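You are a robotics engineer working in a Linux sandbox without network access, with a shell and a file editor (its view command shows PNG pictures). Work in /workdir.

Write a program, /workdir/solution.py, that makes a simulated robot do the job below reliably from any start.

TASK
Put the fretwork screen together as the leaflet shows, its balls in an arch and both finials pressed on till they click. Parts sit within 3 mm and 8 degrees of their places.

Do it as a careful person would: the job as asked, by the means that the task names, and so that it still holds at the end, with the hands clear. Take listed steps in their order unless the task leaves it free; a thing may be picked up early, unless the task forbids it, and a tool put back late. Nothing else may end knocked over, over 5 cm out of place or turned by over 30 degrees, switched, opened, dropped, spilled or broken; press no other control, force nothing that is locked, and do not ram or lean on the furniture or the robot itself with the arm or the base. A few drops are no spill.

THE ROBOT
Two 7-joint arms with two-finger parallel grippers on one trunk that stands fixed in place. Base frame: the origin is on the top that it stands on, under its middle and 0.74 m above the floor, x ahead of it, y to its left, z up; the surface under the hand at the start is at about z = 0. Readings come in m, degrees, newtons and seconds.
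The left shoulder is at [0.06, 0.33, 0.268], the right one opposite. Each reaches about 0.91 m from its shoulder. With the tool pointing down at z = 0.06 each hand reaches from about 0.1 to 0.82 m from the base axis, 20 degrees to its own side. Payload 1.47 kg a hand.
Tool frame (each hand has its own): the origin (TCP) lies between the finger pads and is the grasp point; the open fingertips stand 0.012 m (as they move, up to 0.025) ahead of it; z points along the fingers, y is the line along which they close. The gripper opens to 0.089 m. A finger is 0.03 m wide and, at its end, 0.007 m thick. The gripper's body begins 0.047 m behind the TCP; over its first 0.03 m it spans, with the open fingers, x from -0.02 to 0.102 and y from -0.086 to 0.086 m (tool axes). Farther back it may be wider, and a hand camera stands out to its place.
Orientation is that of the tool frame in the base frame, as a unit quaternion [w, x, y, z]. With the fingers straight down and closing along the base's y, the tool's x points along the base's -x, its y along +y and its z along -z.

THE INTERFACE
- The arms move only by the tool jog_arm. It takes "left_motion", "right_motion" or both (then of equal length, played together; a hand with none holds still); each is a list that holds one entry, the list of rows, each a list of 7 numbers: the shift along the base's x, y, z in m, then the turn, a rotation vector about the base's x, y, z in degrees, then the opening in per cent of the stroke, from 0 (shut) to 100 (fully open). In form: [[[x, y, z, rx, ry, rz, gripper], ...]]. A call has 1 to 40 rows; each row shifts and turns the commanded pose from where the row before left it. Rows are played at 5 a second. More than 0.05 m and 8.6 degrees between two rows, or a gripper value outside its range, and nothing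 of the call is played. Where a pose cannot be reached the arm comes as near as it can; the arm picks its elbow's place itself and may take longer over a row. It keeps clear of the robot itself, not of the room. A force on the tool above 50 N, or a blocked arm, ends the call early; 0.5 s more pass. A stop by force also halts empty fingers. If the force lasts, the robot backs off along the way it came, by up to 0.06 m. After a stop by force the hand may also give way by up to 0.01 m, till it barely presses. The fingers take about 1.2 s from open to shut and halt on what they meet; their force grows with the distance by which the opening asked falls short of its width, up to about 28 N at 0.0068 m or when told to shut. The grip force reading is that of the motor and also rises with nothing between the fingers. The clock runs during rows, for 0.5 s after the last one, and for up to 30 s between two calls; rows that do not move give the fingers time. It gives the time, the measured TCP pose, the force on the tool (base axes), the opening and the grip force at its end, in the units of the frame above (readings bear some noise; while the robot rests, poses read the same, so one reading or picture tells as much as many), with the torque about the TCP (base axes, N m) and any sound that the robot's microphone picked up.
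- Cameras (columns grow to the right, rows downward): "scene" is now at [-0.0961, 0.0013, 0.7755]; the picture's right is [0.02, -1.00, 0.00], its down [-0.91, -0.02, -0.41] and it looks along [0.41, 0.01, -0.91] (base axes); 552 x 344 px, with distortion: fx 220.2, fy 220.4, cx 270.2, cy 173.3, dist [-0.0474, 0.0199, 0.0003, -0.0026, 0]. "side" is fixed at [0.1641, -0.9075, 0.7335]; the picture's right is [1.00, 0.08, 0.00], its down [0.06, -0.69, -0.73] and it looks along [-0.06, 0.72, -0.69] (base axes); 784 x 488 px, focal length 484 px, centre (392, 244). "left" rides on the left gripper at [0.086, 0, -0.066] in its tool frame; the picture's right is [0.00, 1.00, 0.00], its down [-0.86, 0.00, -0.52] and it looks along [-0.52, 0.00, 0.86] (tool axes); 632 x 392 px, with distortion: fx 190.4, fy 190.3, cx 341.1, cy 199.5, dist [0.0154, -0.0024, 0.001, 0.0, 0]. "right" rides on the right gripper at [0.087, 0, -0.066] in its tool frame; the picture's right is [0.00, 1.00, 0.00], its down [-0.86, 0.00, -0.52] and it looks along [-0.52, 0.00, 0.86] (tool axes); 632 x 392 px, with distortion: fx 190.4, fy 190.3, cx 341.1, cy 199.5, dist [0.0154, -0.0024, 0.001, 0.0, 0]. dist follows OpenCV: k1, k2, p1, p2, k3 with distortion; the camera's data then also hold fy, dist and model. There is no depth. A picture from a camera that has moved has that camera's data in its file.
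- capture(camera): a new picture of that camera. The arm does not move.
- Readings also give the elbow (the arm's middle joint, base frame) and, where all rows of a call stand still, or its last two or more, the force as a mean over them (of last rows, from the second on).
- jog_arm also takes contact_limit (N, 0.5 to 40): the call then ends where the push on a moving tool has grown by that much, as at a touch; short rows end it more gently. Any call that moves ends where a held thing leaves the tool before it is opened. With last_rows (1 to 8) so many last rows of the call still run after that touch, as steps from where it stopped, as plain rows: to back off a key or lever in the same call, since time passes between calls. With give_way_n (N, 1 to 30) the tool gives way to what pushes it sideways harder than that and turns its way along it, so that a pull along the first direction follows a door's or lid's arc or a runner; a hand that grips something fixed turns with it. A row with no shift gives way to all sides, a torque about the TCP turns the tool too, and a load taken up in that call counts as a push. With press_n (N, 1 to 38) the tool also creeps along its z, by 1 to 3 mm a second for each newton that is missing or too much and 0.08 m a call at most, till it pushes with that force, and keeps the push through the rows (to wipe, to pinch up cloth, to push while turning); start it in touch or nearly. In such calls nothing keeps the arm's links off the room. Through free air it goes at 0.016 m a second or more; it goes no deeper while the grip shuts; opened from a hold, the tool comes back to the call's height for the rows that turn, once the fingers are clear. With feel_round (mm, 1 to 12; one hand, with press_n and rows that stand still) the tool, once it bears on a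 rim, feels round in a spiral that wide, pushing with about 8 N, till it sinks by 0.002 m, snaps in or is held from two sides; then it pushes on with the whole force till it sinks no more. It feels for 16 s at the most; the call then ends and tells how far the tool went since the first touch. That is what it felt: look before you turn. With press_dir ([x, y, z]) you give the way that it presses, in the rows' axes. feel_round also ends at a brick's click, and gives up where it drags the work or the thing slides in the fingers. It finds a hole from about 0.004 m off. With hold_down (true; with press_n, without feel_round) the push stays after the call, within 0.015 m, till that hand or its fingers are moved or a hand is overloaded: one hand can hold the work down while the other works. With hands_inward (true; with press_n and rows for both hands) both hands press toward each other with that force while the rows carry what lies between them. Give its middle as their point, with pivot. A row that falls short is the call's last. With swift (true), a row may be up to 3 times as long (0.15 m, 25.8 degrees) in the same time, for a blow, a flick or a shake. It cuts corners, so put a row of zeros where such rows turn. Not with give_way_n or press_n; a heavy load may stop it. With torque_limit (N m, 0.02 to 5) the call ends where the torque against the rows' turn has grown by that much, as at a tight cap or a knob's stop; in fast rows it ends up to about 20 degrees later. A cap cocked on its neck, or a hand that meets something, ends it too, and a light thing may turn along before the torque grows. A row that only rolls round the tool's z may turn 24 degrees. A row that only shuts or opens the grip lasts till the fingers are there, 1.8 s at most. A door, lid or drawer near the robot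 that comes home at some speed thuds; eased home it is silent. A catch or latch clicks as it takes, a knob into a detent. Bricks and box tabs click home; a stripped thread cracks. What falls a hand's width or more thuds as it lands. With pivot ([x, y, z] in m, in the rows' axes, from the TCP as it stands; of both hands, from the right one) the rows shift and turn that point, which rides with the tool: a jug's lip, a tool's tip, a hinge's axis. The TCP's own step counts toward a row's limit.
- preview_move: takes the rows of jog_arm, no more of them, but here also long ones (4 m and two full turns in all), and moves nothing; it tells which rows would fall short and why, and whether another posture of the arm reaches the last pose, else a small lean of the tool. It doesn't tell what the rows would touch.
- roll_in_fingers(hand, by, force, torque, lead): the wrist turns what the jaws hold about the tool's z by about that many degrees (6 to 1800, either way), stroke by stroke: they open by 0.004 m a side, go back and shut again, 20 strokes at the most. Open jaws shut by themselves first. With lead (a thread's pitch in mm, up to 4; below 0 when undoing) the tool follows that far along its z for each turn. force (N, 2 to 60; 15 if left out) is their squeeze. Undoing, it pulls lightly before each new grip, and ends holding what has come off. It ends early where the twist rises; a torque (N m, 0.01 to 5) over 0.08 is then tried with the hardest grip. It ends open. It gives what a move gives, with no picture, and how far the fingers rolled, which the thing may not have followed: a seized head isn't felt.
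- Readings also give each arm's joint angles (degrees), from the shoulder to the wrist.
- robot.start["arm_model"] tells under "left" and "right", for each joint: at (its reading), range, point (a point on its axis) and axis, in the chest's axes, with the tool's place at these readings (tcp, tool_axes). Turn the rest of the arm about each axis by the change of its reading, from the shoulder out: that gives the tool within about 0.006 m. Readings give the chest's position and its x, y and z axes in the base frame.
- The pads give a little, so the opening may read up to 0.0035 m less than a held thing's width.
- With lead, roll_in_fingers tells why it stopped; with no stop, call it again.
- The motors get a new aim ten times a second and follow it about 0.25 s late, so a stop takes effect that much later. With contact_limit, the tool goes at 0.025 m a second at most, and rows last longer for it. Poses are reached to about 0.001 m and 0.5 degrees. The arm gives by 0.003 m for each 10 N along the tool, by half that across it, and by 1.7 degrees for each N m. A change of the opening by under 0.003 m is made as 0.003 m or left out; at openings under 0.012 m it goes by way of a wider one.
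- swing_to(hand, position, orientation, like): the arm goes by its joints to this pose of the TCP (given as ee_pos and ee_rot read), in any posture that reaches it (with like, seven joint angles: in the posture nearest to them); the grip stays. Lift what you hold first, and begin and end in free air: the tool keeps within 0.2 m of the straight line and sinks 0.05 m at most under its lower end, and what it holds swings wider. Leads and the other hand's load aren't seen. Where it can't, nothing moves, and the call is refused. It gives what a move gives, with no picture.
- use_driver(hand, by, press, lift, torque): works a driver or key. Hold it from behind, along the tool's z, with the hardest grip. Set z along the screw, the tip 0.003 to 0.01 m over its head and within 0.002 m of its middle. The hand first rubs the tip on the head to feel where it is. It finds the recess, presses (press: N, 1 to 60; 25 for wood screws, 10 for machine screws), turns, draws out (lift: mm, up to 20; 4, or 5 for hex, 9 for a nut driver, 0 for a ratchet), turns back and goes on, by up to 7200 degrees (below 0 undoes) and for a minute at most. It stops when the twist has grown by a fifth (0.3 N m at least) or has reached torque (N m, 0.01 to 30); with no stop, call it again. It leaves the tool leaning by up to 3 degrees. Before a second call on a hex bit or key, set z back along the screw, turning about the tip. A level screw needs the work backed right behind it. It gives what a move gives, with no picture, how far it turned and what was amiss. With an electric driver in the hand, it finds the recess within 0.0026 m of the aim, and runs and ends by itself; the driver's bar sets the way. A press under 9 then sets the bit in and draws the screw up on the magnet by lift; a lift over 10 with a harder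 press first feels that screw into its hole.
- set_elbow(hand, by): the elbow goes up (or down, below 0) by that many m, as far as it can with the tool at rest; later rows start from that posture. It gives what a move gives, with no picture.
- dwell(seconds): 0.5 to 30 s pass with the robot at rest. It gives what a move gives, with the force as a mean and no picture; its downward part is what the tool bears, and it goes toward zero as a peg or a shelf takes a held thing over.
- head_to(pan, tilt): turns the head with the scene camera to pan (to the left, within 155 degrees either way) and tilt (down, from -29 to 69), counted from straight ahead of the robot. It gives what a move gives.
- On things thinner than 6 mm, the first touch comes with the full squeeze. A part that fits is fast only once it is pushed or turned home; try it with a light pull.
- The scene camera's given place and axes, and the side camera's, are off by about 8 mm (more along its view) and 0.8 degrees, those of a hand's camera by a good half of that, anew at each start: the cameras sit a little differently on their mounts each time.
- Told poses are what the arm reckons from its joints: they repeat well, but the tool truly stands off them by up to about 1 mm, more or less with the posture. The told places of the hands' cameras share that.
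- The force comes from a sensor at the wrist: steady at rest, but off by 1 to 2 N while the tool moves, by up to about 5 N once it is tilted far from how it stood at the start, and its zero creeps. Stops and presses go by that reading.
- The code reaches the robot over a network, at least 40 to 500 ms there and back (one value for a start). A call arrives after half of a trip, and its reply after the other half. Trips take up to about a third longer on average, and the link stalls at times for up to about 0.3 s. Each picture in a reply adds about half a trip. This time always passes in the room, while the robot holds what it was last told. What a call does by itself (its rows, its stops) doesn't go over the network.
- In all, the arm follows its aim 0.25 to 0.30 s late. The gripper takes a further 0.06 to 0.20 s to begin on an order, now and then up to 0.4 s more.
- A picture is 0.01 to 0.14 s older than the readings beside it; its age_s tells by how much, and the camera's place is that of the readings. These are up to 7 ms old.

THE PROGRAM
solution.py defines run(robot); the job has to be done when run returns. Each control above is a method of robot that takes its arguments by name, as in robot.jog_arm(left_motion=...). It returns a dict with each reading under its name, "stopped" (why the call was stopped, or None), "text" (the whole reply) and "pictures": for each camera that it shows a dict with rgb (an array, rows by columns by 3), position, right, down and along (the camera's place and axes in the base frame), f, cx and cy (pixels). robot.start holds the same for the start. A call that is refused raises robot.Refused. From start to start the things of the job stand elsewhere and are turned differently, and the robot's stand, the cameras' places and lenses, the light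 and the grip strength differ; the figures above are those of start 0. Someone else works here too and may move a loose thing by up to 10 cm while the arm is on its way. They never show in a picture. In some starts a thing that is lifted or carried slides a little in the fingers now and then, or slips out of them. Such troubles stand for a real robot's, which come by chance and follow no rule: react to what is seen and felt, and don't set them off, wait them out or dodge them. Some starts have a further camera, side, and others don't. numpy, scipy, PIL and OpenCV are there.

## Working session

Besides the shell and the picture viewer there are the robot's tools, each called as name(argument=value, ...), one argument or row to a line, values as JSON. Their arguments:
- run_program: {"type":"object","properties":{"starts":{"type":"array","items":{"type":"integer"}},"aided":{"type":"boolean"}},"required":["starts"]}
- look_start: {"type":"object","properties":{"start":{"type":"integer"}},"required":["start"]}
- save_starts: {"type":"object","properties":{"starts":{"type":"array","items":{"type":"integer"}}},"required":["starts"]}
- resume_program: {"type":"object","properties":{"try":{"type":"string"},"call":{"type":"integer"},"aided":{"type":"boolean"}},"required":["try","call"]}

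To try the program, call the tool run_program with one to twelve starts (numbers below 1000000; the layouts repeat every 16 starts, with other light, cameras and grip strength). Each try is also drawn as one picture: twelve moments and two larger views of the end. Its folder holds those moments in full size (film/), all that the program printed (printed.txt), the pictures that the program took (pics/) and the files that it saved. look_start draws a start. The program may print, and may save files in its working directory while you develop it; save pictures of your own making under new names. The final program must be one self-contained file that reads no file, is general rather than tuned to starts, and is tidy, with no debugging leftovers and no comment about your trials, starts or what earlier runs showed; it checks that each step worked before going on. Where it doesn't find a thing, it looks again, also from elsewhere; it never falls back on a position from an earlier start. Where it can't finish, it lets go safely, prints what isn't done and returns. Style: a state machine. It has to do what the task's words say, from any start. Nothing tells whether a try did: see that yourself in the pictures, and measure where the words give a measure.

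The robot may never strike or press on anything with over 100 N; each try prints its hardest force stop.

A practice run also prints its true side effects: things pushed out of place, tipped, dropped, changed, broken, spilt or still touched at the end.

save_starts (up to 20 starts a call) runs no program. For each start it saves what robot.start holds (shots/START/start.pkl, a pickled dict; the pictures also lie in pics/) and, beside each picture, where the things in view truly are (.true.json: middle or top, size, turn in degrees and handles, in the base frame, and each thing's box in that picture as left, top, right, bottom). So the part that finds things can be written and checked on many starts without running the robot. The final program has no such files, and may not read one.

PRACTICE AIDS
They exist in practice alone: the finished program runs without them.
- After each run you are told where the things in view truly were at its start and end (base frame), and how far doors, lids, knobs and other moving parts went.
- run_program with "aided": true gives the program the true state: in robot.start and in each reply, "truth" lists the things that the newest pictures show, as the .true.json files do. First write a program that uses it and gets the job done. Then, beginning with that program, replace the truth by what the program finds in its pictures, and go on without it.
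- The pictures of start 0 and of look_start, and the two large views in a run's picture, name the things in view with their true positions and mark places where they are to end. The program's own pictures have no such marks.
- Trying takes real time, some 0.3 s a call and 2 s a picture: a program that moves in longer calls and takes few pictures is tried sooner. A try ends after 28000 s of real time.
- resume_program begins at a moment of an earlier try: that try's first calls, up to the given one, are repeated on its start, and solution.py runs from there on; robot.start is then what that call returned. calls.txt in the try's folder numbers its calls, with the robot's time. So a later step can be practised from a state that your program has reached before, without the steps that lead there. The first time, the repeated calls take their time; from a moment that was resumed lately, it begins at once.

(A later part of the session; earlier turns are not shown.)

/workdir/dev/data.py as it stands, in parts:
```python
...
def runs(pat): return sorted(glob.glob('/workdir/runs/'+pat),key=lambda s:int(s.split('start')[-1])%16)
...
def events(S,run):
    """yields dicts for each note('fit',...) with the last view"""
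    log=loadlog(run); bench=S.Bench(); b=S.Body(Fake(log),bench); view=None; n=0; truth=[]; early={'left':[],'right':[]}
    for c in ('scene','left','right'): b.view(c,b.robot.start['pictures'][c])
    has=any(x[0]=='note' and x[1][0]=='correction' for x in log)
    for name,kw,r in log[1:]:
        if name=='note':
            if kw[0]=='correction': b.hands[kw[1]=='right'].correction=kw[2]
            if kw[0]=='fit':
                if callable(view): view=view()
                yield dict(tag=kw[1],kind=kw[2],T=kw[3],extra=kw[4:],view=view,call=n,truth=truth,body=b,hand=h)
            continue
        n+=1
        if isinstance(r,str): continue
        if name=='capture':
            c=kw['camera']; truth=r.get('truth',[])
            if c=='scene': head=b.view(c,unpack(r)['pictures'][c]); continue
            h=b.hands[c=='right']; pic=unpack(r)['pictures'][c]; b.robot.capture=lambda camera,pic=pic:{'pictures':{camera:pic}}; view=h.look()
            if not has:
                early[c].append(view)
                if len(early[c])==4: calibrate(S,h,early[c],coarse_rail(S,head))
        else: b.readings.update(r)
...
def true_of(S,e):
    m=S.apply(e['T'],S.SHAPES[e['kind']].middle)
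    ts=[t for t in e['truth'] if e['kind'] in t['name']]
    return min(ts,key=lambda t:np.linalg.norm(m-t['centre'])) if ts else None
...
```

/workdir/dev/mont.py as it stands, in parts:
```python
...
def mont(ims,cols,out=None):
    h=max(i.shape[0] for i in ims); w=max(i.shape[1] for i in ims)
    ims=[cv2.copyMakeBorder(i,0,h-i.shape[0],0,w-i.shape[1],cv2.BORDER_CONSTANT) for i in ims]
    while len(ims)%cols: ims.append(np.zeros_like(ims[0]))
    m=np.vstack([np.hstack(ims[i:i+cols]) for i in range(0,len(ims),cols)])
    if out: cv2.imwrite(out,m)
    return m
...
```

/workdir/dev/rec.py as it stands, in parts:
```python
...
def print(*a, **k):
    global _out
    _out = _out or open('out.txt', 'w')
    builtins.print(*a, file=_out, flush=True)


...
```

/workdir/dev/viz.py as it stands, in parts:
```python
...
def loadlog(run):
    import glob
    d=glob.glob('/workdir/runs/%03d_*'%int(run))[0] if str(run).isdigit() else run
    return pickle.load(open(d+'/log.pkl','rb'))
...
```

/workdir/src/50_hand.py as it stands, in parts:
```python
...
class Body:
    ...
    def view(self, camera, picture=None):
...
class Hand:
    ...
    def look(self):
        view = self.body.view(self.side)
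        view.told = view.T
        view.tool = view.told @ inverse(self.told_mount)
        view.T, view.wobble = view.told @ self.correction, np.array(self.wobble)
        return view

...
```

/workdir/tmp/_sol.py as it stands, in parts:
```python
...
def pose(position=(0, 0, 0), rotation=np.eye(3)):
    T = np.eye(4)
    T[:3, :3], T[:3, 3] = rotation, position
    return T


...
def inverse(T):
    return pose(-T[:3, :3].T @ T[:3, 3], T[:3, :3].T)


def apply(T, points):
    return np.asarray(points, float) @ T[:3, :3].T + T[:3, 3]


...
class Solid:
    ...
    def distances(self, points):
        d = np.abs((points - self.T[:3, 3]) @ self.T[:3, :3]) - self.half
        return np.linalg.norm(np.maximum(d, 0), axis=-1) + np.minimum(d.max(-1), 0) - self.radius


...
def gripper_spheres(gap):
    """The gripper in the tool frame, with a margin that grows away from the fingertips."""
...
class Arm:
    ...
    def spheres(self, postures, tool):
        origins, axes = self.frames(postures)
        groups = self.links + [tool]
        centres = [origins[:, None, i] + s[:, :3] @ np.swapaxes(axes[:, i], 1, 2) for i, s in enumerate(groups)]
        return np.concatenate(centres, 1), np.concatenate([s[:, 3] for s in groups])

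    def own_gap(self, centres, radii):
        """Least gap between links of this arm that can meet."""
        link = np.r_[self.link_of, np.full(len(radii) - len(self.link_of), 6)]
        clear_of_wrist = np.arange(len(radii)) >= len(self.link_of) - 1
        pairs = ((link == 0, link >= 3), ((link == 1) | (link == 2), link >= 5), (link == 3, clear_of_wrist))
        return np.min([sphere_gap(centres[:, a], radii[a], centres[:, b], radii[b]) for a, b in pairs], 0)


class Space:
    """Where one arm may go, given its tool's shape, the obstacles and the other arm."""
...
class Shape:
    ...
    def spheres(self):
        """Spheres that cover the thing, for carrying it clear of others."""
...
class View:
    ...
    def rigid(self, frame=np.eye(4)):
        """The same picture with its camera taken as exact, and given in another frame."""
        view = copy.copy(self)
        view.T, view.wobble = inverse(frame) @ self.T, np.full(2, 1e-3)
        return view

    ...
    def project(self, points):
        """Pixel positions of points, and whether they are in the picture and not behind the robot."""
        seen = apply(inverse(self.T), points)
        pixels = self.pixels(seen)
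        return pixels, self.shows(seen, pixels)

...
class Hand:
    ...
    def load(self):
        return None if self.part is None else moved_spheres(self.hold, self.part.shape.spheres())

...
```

View /workdir/tmp/o.png

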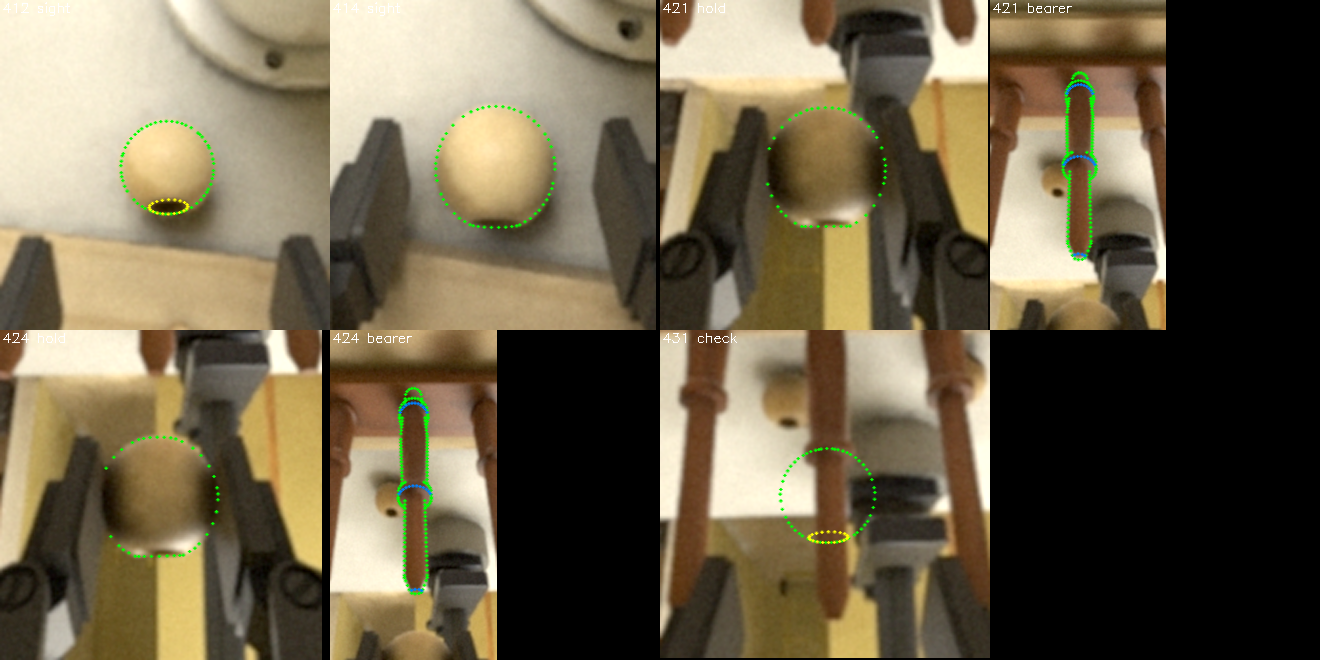

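```bash
cd /workdir && cat > dev/slides.py <<'E'
import sys; sys.path.insert(0,'/workdir/dev')
from data import *
S=build.load()
for run in runs(sys.argv[1]):
    log=[x for x in loadlog(run) if x[0]!='note']; last=dict(log[0][2]); truth=[]; held={}
    def T(side): return S.pose(last[side+'_ee_pos'],S.Rotation.from_quat(np.roll(last[side+'_ee_rot'],-1)).as_matrix())
    print(run)
    for i,(n,kw,r) in enumerate(log):
        if isinstance(r,str): continue
        if n=='capture':
            truth=r.get('truth',[])
            for s,(name,c0,i0,out) in held.items():
                ts=[t for t in truth if t['name']==name]
                if ts:
                    t=min(ts,key=lambda t:np.linalg.norm(S.apply(T(s),c0)-t['centre']))
                    out.append((1000*(S.apply(S.inverse(T(s)),t['centre'])-c0)).round().astype(int).tolist())
            continue
        before=dict(last); last.update(r)
        for s in('left','right'):
            holding=last[s+'_grasp_force']>10 and last[s+'_finger_gap']>.006
            if holding and s not in held and truth:
                t=min(truth,key=lambda t:np.linalg.norm(np.array(t['centre'])+[0,0,.045*(t['tilt']<20 and t['size'][2]>.1)]-last[s+'_ee_pos']))
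                held[s]=(t['name'],S.apply(S.inverse(T(s)),t['centre']),i,[])
            if not holding and s in held:
                name,c0,i0,out=held.pop(s)
                if len(sys.argv)>2 or not out or np.abs(out).max()>2: print('  ',i0,i,s,name,(1000*c0).round(),out[:6],r.get('stopped') or '')
E
python3 dev/slides.py '01[2-9]_*' all | cut -c1-200
```

```text
/workdir/runs/019_start0
   74 83 right maple ball [-2.  0. 20.] [[0, 0, 0]] 
   106 116 left high spindle [ 0. -2. 56.] [[0, 1, 1]] 
   128 233 left low spindle [ 0. -2. 55.] [[1, 2, 1], [0, 2, 1], [0, 1, 1], [-1, 1, 0], [0, 1, 1], [0, 1, 1]] 
   244 252 left low spindle [ 2. -0. 57.] [[0, 0, 0]] 
   263 273 left middle spindle [ 0. -2. 56.] [[1, 1, 1]] 
   283 319 left middle spindle [ 3. -1. 56.] [[1, 0, 1]] 
   338 359 left middle spindle [ 3. -0. 56.] [[-1, 0, 1]] 
   369 426 left end post [-1. -1. 49.] [[-1, 1, 0], [-1, 1, 0]] 
   446 464 left end post [ 1. -2. 48.] [[0, 1, 0], [0, 2, 0]] 
   475 484 left end post [ 1. -0. 49.] [[-1, 0, 0]] 
   496 522 right maple ball [-0.  0. 17.] [[-1, -1, 0], [-4, -1, -2], [-5, 0, -2], [-5, 0, -2]] 
   542 549 right maple ball [-2. -1. 17.] [[2, 1, 0]] 
   559 569 right maple ball [-3. -1. 17.] [[1, 2, 0]] 
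   580 677 right maple ball [-0. -1. 16.] [] 
/workdir/runs/018_start0
/workdir/runs/012_start1
   72 82 left high spindle [ 2.  1. 57.] [[0, -1, 1], [0, -1, 0]] 
   91 101 left low spindle [ 1. -1. 57.] [[1, 1, 1], [0, 1, 0]] 
   111 121 left low spindle [ 2.  0. 57.] [[0, 0, 0], [-1, -1, 0]] 
/workdir/runs/018_start3
/workdir/runs/019_start3
   71 80 left high spindle [ 2. -1. 56.] [[-1, 1, 1]] 
   92 145 left low spindle [-1. -1. 56.] [[0, 1, 1], [0, 0, 1], [0, 1, 1], [0, 1, 1]] 
   166 200 left low spindle [ 2.  1. 56.] [[0, -1, 0]] 
   219 246 left low spindle [ 2. -1. 56.] [] 
/workdir/runs/019_start5
   73 82 left high spindle [ 2.  1. 56.] [[0, -2, 1]] 
   92 94 left low spindle [15. -1. 53.] [] stopped in row 14 (left hand): the held thing left the tool; the commanded pose is now the measured one
   133 143 left low spindle [13.  1. 54.] [[1, -1, 1]] 
   154 163 left middle spindle [ 1.  1. 56.] [[1, -1, 1]] 
   384 393 left middle spindle [ 1.  1. 56.] [[0, -2, 0]] 
/workdir/runs/018_start5
/workdir/runs/019_start8
   75 87 right acorn finial [-3. -2. 15.] [[1, 2, -1], [1, 2, -1]] 
   109 117 left high spindle [ 0. -0. 57.] [[0, 0, 0]] 
   127 135 left low spindle [ 0.  0. 56.] [[-1, 1, 1]] 
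   146 155 left middle spindle [-0. -1. 56.] [[0, 1, 0]] 
   165 174 left low spindle [-1.  0. 56.] [[-1, -1, 0]] 
   185 194 left middle spindle [-1. -0. 56.] [[0, 0, 0]] 
   204 206 left end post [-1. -0. 49.] [] stopped in row 20 (left hand): the held thing left the tool; the commanded pose is now the measured one
   224 233 left end post [ 1. -1. 48.] [[0, 1, 2]] 
   393 402 left end post [42. -1. 14.] [[1, 1, 0]] 
   417 429 right maple ball [-3. -1. 19.] [[-3, 2, 0], [-3, 2, 0]] 
   469 478 left maple ball [-3. -0. 16.] [[0, 1, 0]] 
   493 503 right maple ball [-3. -1. 17.] [[1, 1, -3]] 
   516 533 right maple ball [-1. -0. 20.] [[0, 0, -1]] 
   542 556 right maple ball [-1. -1. 17.] [[2, 1, -3]] 
/workdir/runs/018_start8
/workdir/runs/012_start9
/workdir/runs/012_start10
   71 81 left high spindle [ 2.  1. 56.] [[1, -1, 1], [1, -1, 1]] 
   91 101 left low spindle [ 2.  0. 56.] [[0, 0, 0], [-1, 0, 3]] 
   111 121 left low spindle [ 0.  1. 57.] [[1, -1, 0], [1, -1, 1]] 
   131 141 left middle spindle [ 2.  0. 56.] [[0, 0, 1], [0, 0, 1]] 
   151 159 left middle spindle [ 2. -1. 56.] [[0, 1, 0], [0, 1, 0]] 
   169 178 left end post [-9. -0. 47.] [[0, 0, 0], [0, 0, 0]] 
/workdir/runs/012_start14
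   71 81 left high spindle [ 2. -0. 56.] [[1, 0, 1], [1, 0, 0]] 
   91 100 left low spindle [ 0. -1. 56.] [[0, 1, 0], [-1, 0, 2]] 
   110 121 left middle spindle [ 0. -1. 56.] [[0, 1, 1], [0, 1, 0]] 
   131 141 left low spindle [ 1. -1. 56.] [[0, 1, 1], [-1, 1, 0]] 
   152 162 left middle spindle [ 2. -1. 56.] [[0, 1, 1], [-1, 0, 0]] 
   172 183 left end post [-11.   0.  47.] [[0, 0, 0], [0, 0, 0]] 
   193 203 left end post [ 1.  1. 49.] [[0, 0, 0], [0, -1, 0]] 
   218 228 right maple ball [-0. -0. 16.] [[0, 0, -1], [0, 0, 0]] 
   239 249 right maple ball [-1. -2. 15.] [[0, 1, 0], [1, 1, -1]] 
   260 268 right maple ball [ 0. -2. 15.] [[0, 2, -1], [0, 1, -1]] 
   281 293 right maple ball [-1. -1. 17.] [[0, 2, 0], [-1, 0, -1]] 
   304 312 right maple ball [-2. -1. 15.] [[0, 2, 0], [0, 1, 0]] 
   328 338 left top rail [-1. -0. 19.] [[0, 1, 0], [1, 0, 0]] 
   350 360 right acorn finial [ 3. -1. 16.] [[0, 0, 0], [0, 1, -1]] 
   395 405 right acorn finial [-3. -1. 19.] [[0, 0, 0], [0, 1, -1]] Traceback (most recent call last):
  File "/workdir/dev/slides.py", line 5, in <module>
    log=[x for x in loadlog(run) if x[0]!='note']; last=dict(log[0][2]); truth=[]; held={}
                    ~~~~~~~^^^^^
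  File "/workdir/dev/viz.py", line 34, in loadlog
    return pickle.load(open(d+'/log.pkl','rb'))
                       ~~~~^^^^^^^^^^^^^^^^^^^
FileNotFoundError: [Errno 2] No such file or directory: '/workdir/runs/013_start14/log.pkl'
```

```bash
cd /workdir && python3 - <<'E'
import re
p='src/50_hand.py'; s=open(p).read()
s=s.replace("""        view.told = view.T
        view.tool = view.told @ inverse(self.told_mount)
""","""        view.tool, view.told = self.T, self.T @ self.told_mount
""")
open(p,'w').write(s)
p='dev/data.py'; s=open(p).read()
s=s.replace("has=any(x[0]=='note' and x[1][0]=='correction' for x in log)","has=any(x[0]=='note' and x[1][0]=='correction' for x in log) and int(run.split('/')[-1][:3])>20")
s=s.replace("if kw[0]=='correction': b.hands[kw[1]=='right'].correction=kw[2]","if kw[0]=='correction' and has: b.hands[kw[1]=='right'].correction=kw[2]")
open(p,'w').write(s)
E
cat > tmp/balls.py <<'E'
import sys; sys.path.insert(0,'/workdir/dev')
from data import *
S=build.load()
out=[]
for run in runs('019_start[08]')+runs('012_start14'):
    for e in events(S,run):
        if e['tag']=='hold' and e['kind'] in('ball','finial'):
            t=true_of(S,e); v=e['view']
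            out.append(dict(run=run[-10:],call=e['call'],kind=e['kind'],view=v.rigid(v.tool),prior=S.inverse(v.tool)@e['extra'][0],true=S.apply(S.inverse(v.tool),t['centre']),tilt=t['tilt'],tool=v.tool))
pickle.dump([{**o,'view':o['view'].__dict__} for o in out],open('tmp/balls.pkl','wb'))
ims=[]
for o in out:
    v=o['view']; px=v.project(o['true'])[0].astype(int); im=cv2.resize(v.rgb[px[1]-45:px[1]+45,px[0]-45:px[0]+45,::-1],None,fx=2.4,fy=2.4,interpolation=cv2.INTER_CUBIC)
    cv2.putText(im,'%s %d'%(o['run'][-2:],o['call']),(2,12),0,.45,(255,255,255)); ims.append(im)
cv2.imwrite('tmp/o.png',mont(ims,6)); print(len(out))
E
python3 tmp/balls.py
```

```text
29
```

View /workdir/tmp/o.png

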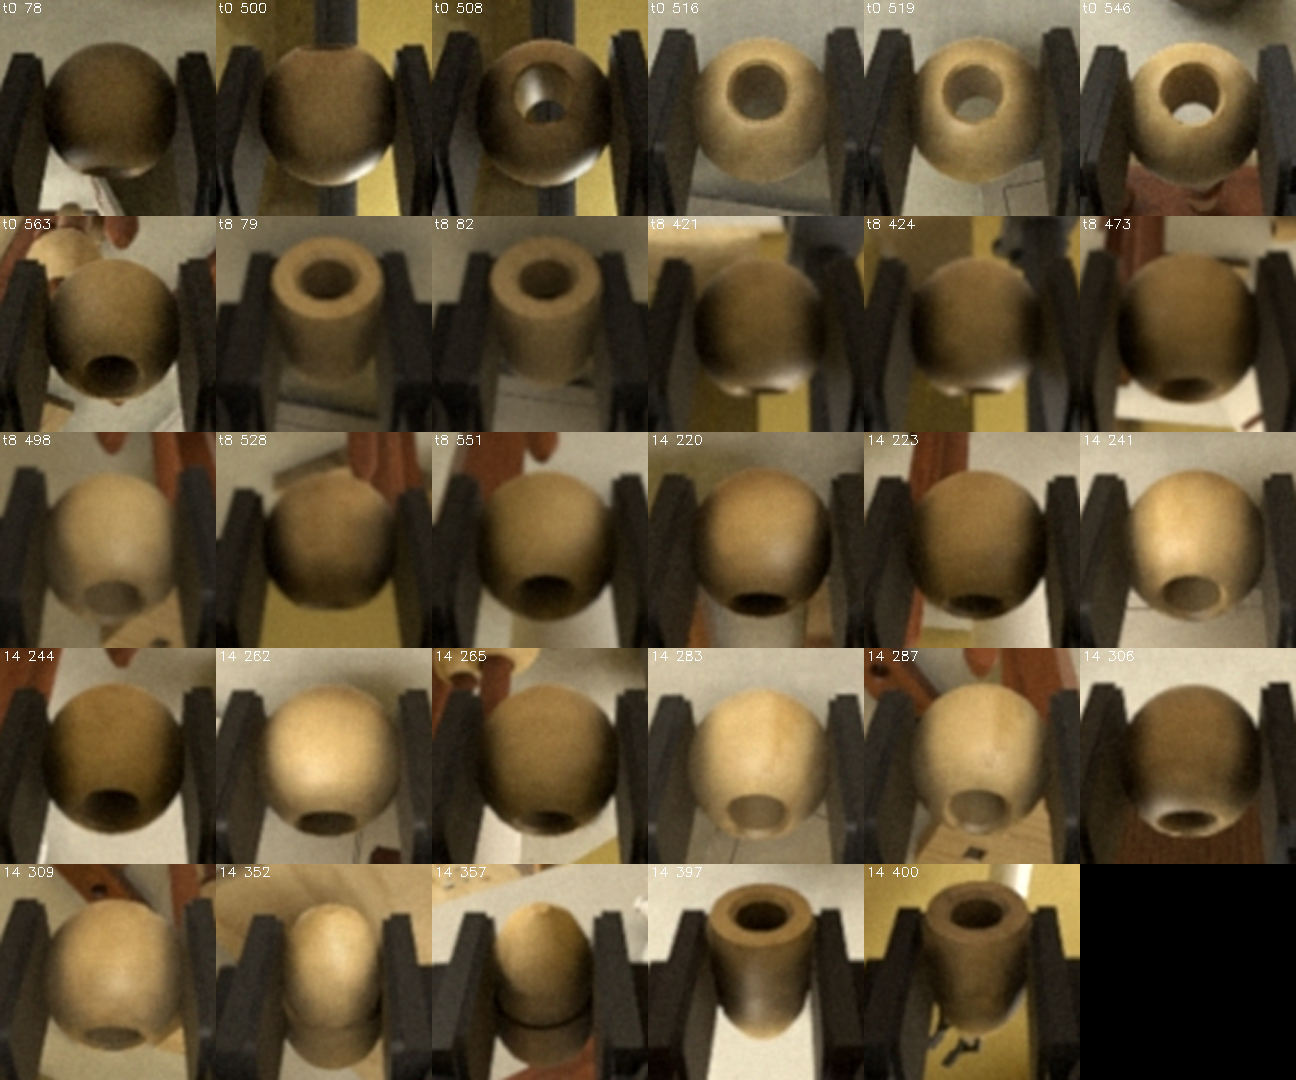

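```bash
cd /workdir
cat > tmp/a5.py <<'E'
import sys; sys.path.insert(0,'/workdir/dev')
from data import *
S=build.load()
def detail(arm,q,gap):
    c,r=arm.spheres(np.array([q],float),S.gripper_spheres(gap)); c=c[0]
    link=np.r_[arm.link_of,np.full(len(r)-len(arm.link_of),6)]
    D=np.linalg.norm(c[:,None]-c[None],axis=-1)-r[:,None]-r[None]; out=[]
    for a,b in ((0,3),(0,4),(0,5),(0,6),(1,4),(1,5),(1,6),(2,5),(2,6),(3,6)):
        d=D[link==a][:,link==b]; i,j=np.unravel_index(d.argmin(),d.shape); out.append('%d-%d:%.0f(%d,%d)'%(a,b,1000*d.min(),i,j))
    m=[min(s.distances(c[link==k]).__sub__(r[link==k]).min() for s in S.MAST) for k in (3,4,5,6)]
    return ' '.join(out)+' mast %s'%np.round(1000*np.array(m))+' flange %.0f'%(1000*(arm.flange.distances(c[link>2])-r[link>2]).min())
import re
allq=[]
for run in sorted(glob.glob('/workdir/runs/01*')):
    try: log=[x for x in loadlog(run) if x[0]!='note']
    except Exception: continue
    if log[0][0]!='start' or len(log[0])!=3: continue
    arms={s:S.Arm(s,log[0][2]) for s in('left','right')}
    for i,(n,kw,r) in enumerate(log):
        if n in('jog_arm','swing_to') and not isinstance(r,str):
            s=kw.get('hand') or ('left' if 'left_motion' in kw else 'right'); q=r[s+'_joint angles']; g=r[s+'_finger_gap']
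            if "robot's body" in r['text']: print('BAD',run[-8:],i,np.round(q),detail(arms[s],q,g))
            else:
                c,rr=arms[s].spheres(np.array([q]),S.gripper_spheres(g)); allq.append((arms[s].own_gap(c,rr)[0],run[-8:],i,q,g,arms[s]))
allq.sort(key=lambda x:x[0]); last=None
for x in allq[:60:4]: print('ok ',x[1],x[2],np.round(x[3]),detail(x[5],x[3],x[4]))
E
python3 tmp/a5.py
```

```text
BAD 9_start0 675 [  22.  -51.   37.  175.  175.   22. -113.] 0-3:83(9,8) 0-4:41(9,3) 0-5:14(9,2) 0-6:114(9,75) 1-4:4(1,3) 1-5:19(0,2) 1-6:107(0,36) 2-5:240(0,0) 2-6:348(0,36) 3-6:206(8,36) mast [184. 132. 196. 165.] flange 207
BAD 9_start0 676 [  22.  -51.   37.  175.  175.   22. -113.] 0-3:83(9,8) 0-4:41(9,3) 0-5:13(9,2) 0-6:114(9,75) 1-4:4(1,3) 1-5:18(0,2) 1-6:107(0,36) 2-5:240(0,0) 2-6:348(0,36) 3-6:206(8,36) mast [184. 132. 196. 165.] flange 207
BAD 9_start0 678 [  22.  -51.   37.  175.  175.   22. -113.] 0-3:83(9,8) 0-4:41(9,3) 0-5:14(9,2) 0-6:114(9,75) 1-4:4(1,3) 1-5:18(0,2) 1-6:107(0,36) 2-5:240(0,0) 2-6:348(0,36) 3-6:206(8,36) mast [184. 132. 196. 165.] flange 207
BAD 9_start3 123 [ 58. -35. -16. 154. 170. -60.  48.] 0-3:161(8,8) 0-4:154(8,2) 0-5:65(8,5) 0-6:2(9,78) 1-4:118(6,0) 1-5:105(5,5) 1-6:31(0,78) 2-5:186(1,2) 2-6:214(0,75) 3-6:112(8,75) mast [280. 205. 254. 217.] flange 151
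BAD 9_start3 129 [ 56. -36. -14. 153. 170. -62.  48.] 0-3:164(8,8) 0-4:158(8,2) 0-5:69(8,5) 0-6:1(9,78) 1-4:120(6,0) 1-5:105(5,5) 1-6:28(0,78) 2-5:186(1,2) 2-6:212(0,75) 3-6:109(8,75) mast [277. 204. 253. 220.] flange 158
BAD 9_start3 135 [ 56. -35. -15. 153. 171. -62.  47.] 0-3:165(8,8) 0-4:160(8,2) 0-5:71(8,5) 0-6:2(9,78) 1-4:121(6,0) 1-5:106(5,5) 1-6:29(0,78) 2-5:186(3,2) 2-6:212(0,75) 3-6:109(8,75) mast [278. 208. 254. 220.] flange 159
BAD 9_start3 146 [ 60. -33. -18. 157. 168. -55.  50.] 0-3:150(8,8) 0-4:138(8,2) 0-5:52(8,5) 0-6:3(7,78) 1-4:109(6,0) 1-5:100(5,4) 1-6:37(0,78) 2-5:186(1,2) 2-6:223(0,75) 3-6:123(8,75) mast [278. 201. 253. 202.] flange 127
BAD 9_start8 517 [ -81.  -36.  112.  153. -142.  -54.  140.] 0-3:146(9,8) 0-4:139(9,8) 0-5:88(9,5) 0-6:28(0,39) 1-4:49(3,0) 1-5:54(1,3) 1-6:50(0,77) 2-5:191(4,2) 2-6:244(0,36) 3-6:124(8,36) mast [154. 212. 172. 145.] flange 22
ok  9_start3 136 [ 56. -36. -15. 153. 171. -62.  47.] 0-3:165(8,8) 0-4:159(8,2) 0-5:70(8,5) 0-6:1(9,78) 1-4:120(6,0) 1-5:106(5,5) 1-6:29(0,78) 2-5:186(3,2) 2-6:212(0,75) 3-6:109(8,75) mast [278. 208. 254. 221.] flange 158
ok  9_start3 124 [ 58. -35. -16. 154. 170. -60.  49.] 0-3:161(8,8) 0-4:154(8,2) 0-5:66(8,5) 0-6:3(9,78) 1-4:118(6,0) 1-5:105(5,5) 1-6:31(0,78) 2-5:186(1,2) 2-6:214(0,75) 3-6:112(8,75) mast [279. 204. 253. 217.] flange 152
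ok  9_start3 139 [ 55. -38. -14. 150. 171. -66.  47.] 0-3:174(8,8) 0-4:172(8,1) 0-5:83(8,5) 0-6:5(9,78) 1-4:127(7,0) 1-5:109(5,5) 1-6:31(0,78) 2-5:184(3,2) 2-6:205(0,75) 3-6:100(8,75) mast [282. 208. 255. 224.] flange 178
ok  9_start3 132 [ 56. -37. -14. 150. 171. -67.  47.] 0-3:175(8,8) 0-4:173(8,1) 0-5:84(8,5) 0-6:6(9,78) 1-4:127(7,0) 1-5:110(5,5) 1-6:32(0,78) 2-5:184(3,2) 2-6:204(0,75) 3-6:99(8,75) mast [281. 208. 255. 223.] flange 178
ok  9_start3 127 [ 57. -38. -14. 150. 170. -67.  49.] 0-3:175(8,8) 0-4:172(8,2) 0-5:84(8,5) 0-6:7(9,78) 1-4:127(7,0) 1-5:109(5,5) 1-6:34(0,78) 2-5:184(3,2) 2-6:204(0,75) 3-6:99(8,75) mast [281. 204. 254. 223.] flange 179
ok  9_start3 120 [ 64. -38. -18. 150. 168. -67.  53.] 0-3:174(8,8) 0-4:170(8,2) 0-5:84(8,5) 0-6:9(8,78) 1-4:127(7,0) 1-5:109(5,5) 1-6:41(0,78) 2-5:184(3,2) 2-6:202(0,75) 3-6:97(8,75) mast [289. 201. 255. 223.] flange 179
ok  9_start3 199 [120. -64. -49. 165. 136. -74. -69.] 0-3:121(8,8) 0-4:72(8,3) 0-5:43(8,5) 0-6:14(8,38) 1-4:80(5,1) 1-5:82(5,5) 1-6:73(5,36) 2-5:179(1,2) 2-6:183(0,36) 3-6:82(8,36) mast [339. 168. 220. 201.] flange 116
ok  _start14 313 [ 154.   54. -141.  157. -135.  -70.  -75.] 0-3:148(8,8) 0-4:138(8,8) 0-5:83(8,5) 0-6:14(8,78) 1-4:109(6,0) 1-5:112(5,4) 1-6:96(5,78) 2-5:185(4,2) 2-6:205(0,75) 3-6:92(8,75) mast [110. 165. 195. 142.] flange 187
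ok  9_start5 282 [  5. -72.  -4. 152.  -6. 111.  -8.] 0-3:168(8,8) 0-4:167(8,1) 0-5:117(8,5) 0-6:15(9,39) 1-4:121(6,0) 1-5:145(0,5) 1-6:43(0,39) 2-5:278(0,5) 2-6:228(0,76) 3-6:133(8,77) mast [277. 281. 317. 278.] flange 230
ok  9_start5 223 [  5. -71.  -4. 152.  -6. 111.  -8.] 0-3:168(8,8) 0-4:167(8,1) 0-5:117(8,5) 0-6:16(9,39) 1-4:121(6,0) 1-5:146(0,5) 1-6:44(0,39) 2-5:279(0,5) 2-6:229(0,76) 3-6:134(8,77) mast [277. 281. 318. 279.] flange 230
ok  9_start3 161 [ 98. -50. -35. 154. 153. -72. -22.] 0-3:157(8,8) 0-4:136(8,3) 0-5:69(8,5) 0-6:16(8,29) 1-4:116(6,0) 1-5:99(5,5) 1-6:85(5,78) 2-5:183(3,2) 2-6:185(0,78) 3-6:90(8,36) mast [324. 173. 237. 223.] flange 159
ok  9_start8 509 [ -70.  -32.   99.  149. -149.  -60.  150.] 0-3:157(9,8) 0-4:157(9,0) 0-5:86(9,5) 0-6:52(2,39) 1-4:53(3,0) 1-5:41(0,5) 1-6:17(0,77) 2-5:187(4,2) 2-6:231(0,38) 3-6:114(8,36) mast [145. 209. 185. 128.] flange 68
ok  9_start0 581 [ 96. -21. -28. 167. 162. -32. -20.] 0-3:115(8,8) 0-4:87(8,3) 0-5:27(8,3) 0-6:18(4,78) 1-4:77(5,0) 1-5:75(5,2) 1-6:99(0,75) 2-5:190(0,2) 2-6:267(0,75) 3-6:162(8,75) mast [205. 100. 162. 133.] flange 48
ok  9_start0 578 [ 99. -12. -32. 168. 164. -23. -23.] 0-3:113(8,8) 0-4:85(8,3) 0-5:27(8,2) 0-6:18(3,78) 1-4:76(5,0) 1-5:79(5,2) 1-6:114(0,75) 2-5:198(0,2) 2-6:285(0,75) 3-6:175(8,36) mast [186.  99. 162. 131.] flange 31
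ok  8_start8 76 [   0.  -17.   69.  156. -149.  -32.   28.] 0-3:136(9,8) 0-4:129(9,8) 0-5:72(9,3) 0-6:79(9,36) 1-4:38(3,0) 1-5:19(0,3) 1-6:32(0,36) 2-5:207(0,2) 2-6:284(0,36) 3-6:163(8,36) mast [104.  54.  92.  34.] flange 113
```

```bash
cd /workdir; ls; wc -l src/*.py dev/*.py
```

```text
dev
pics
runs
shots
solution.py
src
start0
tmp
   166 src/00_head.py
   245 src/10_arm.py
   160 src/20_shapes.py
   227 src/30_vision.py
   151 src/40_find.py
   264 src/50_hand.py
   269 src/60_bench.py
   288 src/70_handling.py
   309 src/80_job.py
    18 dev/build.py
    21 dev/cam0.py
    97 dev/data.py
    22 dev/e1.py
    32 dev/e2.py
    21 dev/e3.py
    50 dev/e4.py
    21 dev/e5.py
    50 dev/e6.py
    29 dev/e7.py
    20 dev/e8.py
    15 dev/holds.py
    32 dev/kin0.py
    12 dev/main.py
    17 dev/mont.py
    41 dev/rec.py
    26 dev/slides.py
    37 dev/viz.py
    26 dev/world.py
    55 dev/xlib.py
  2721 total
```

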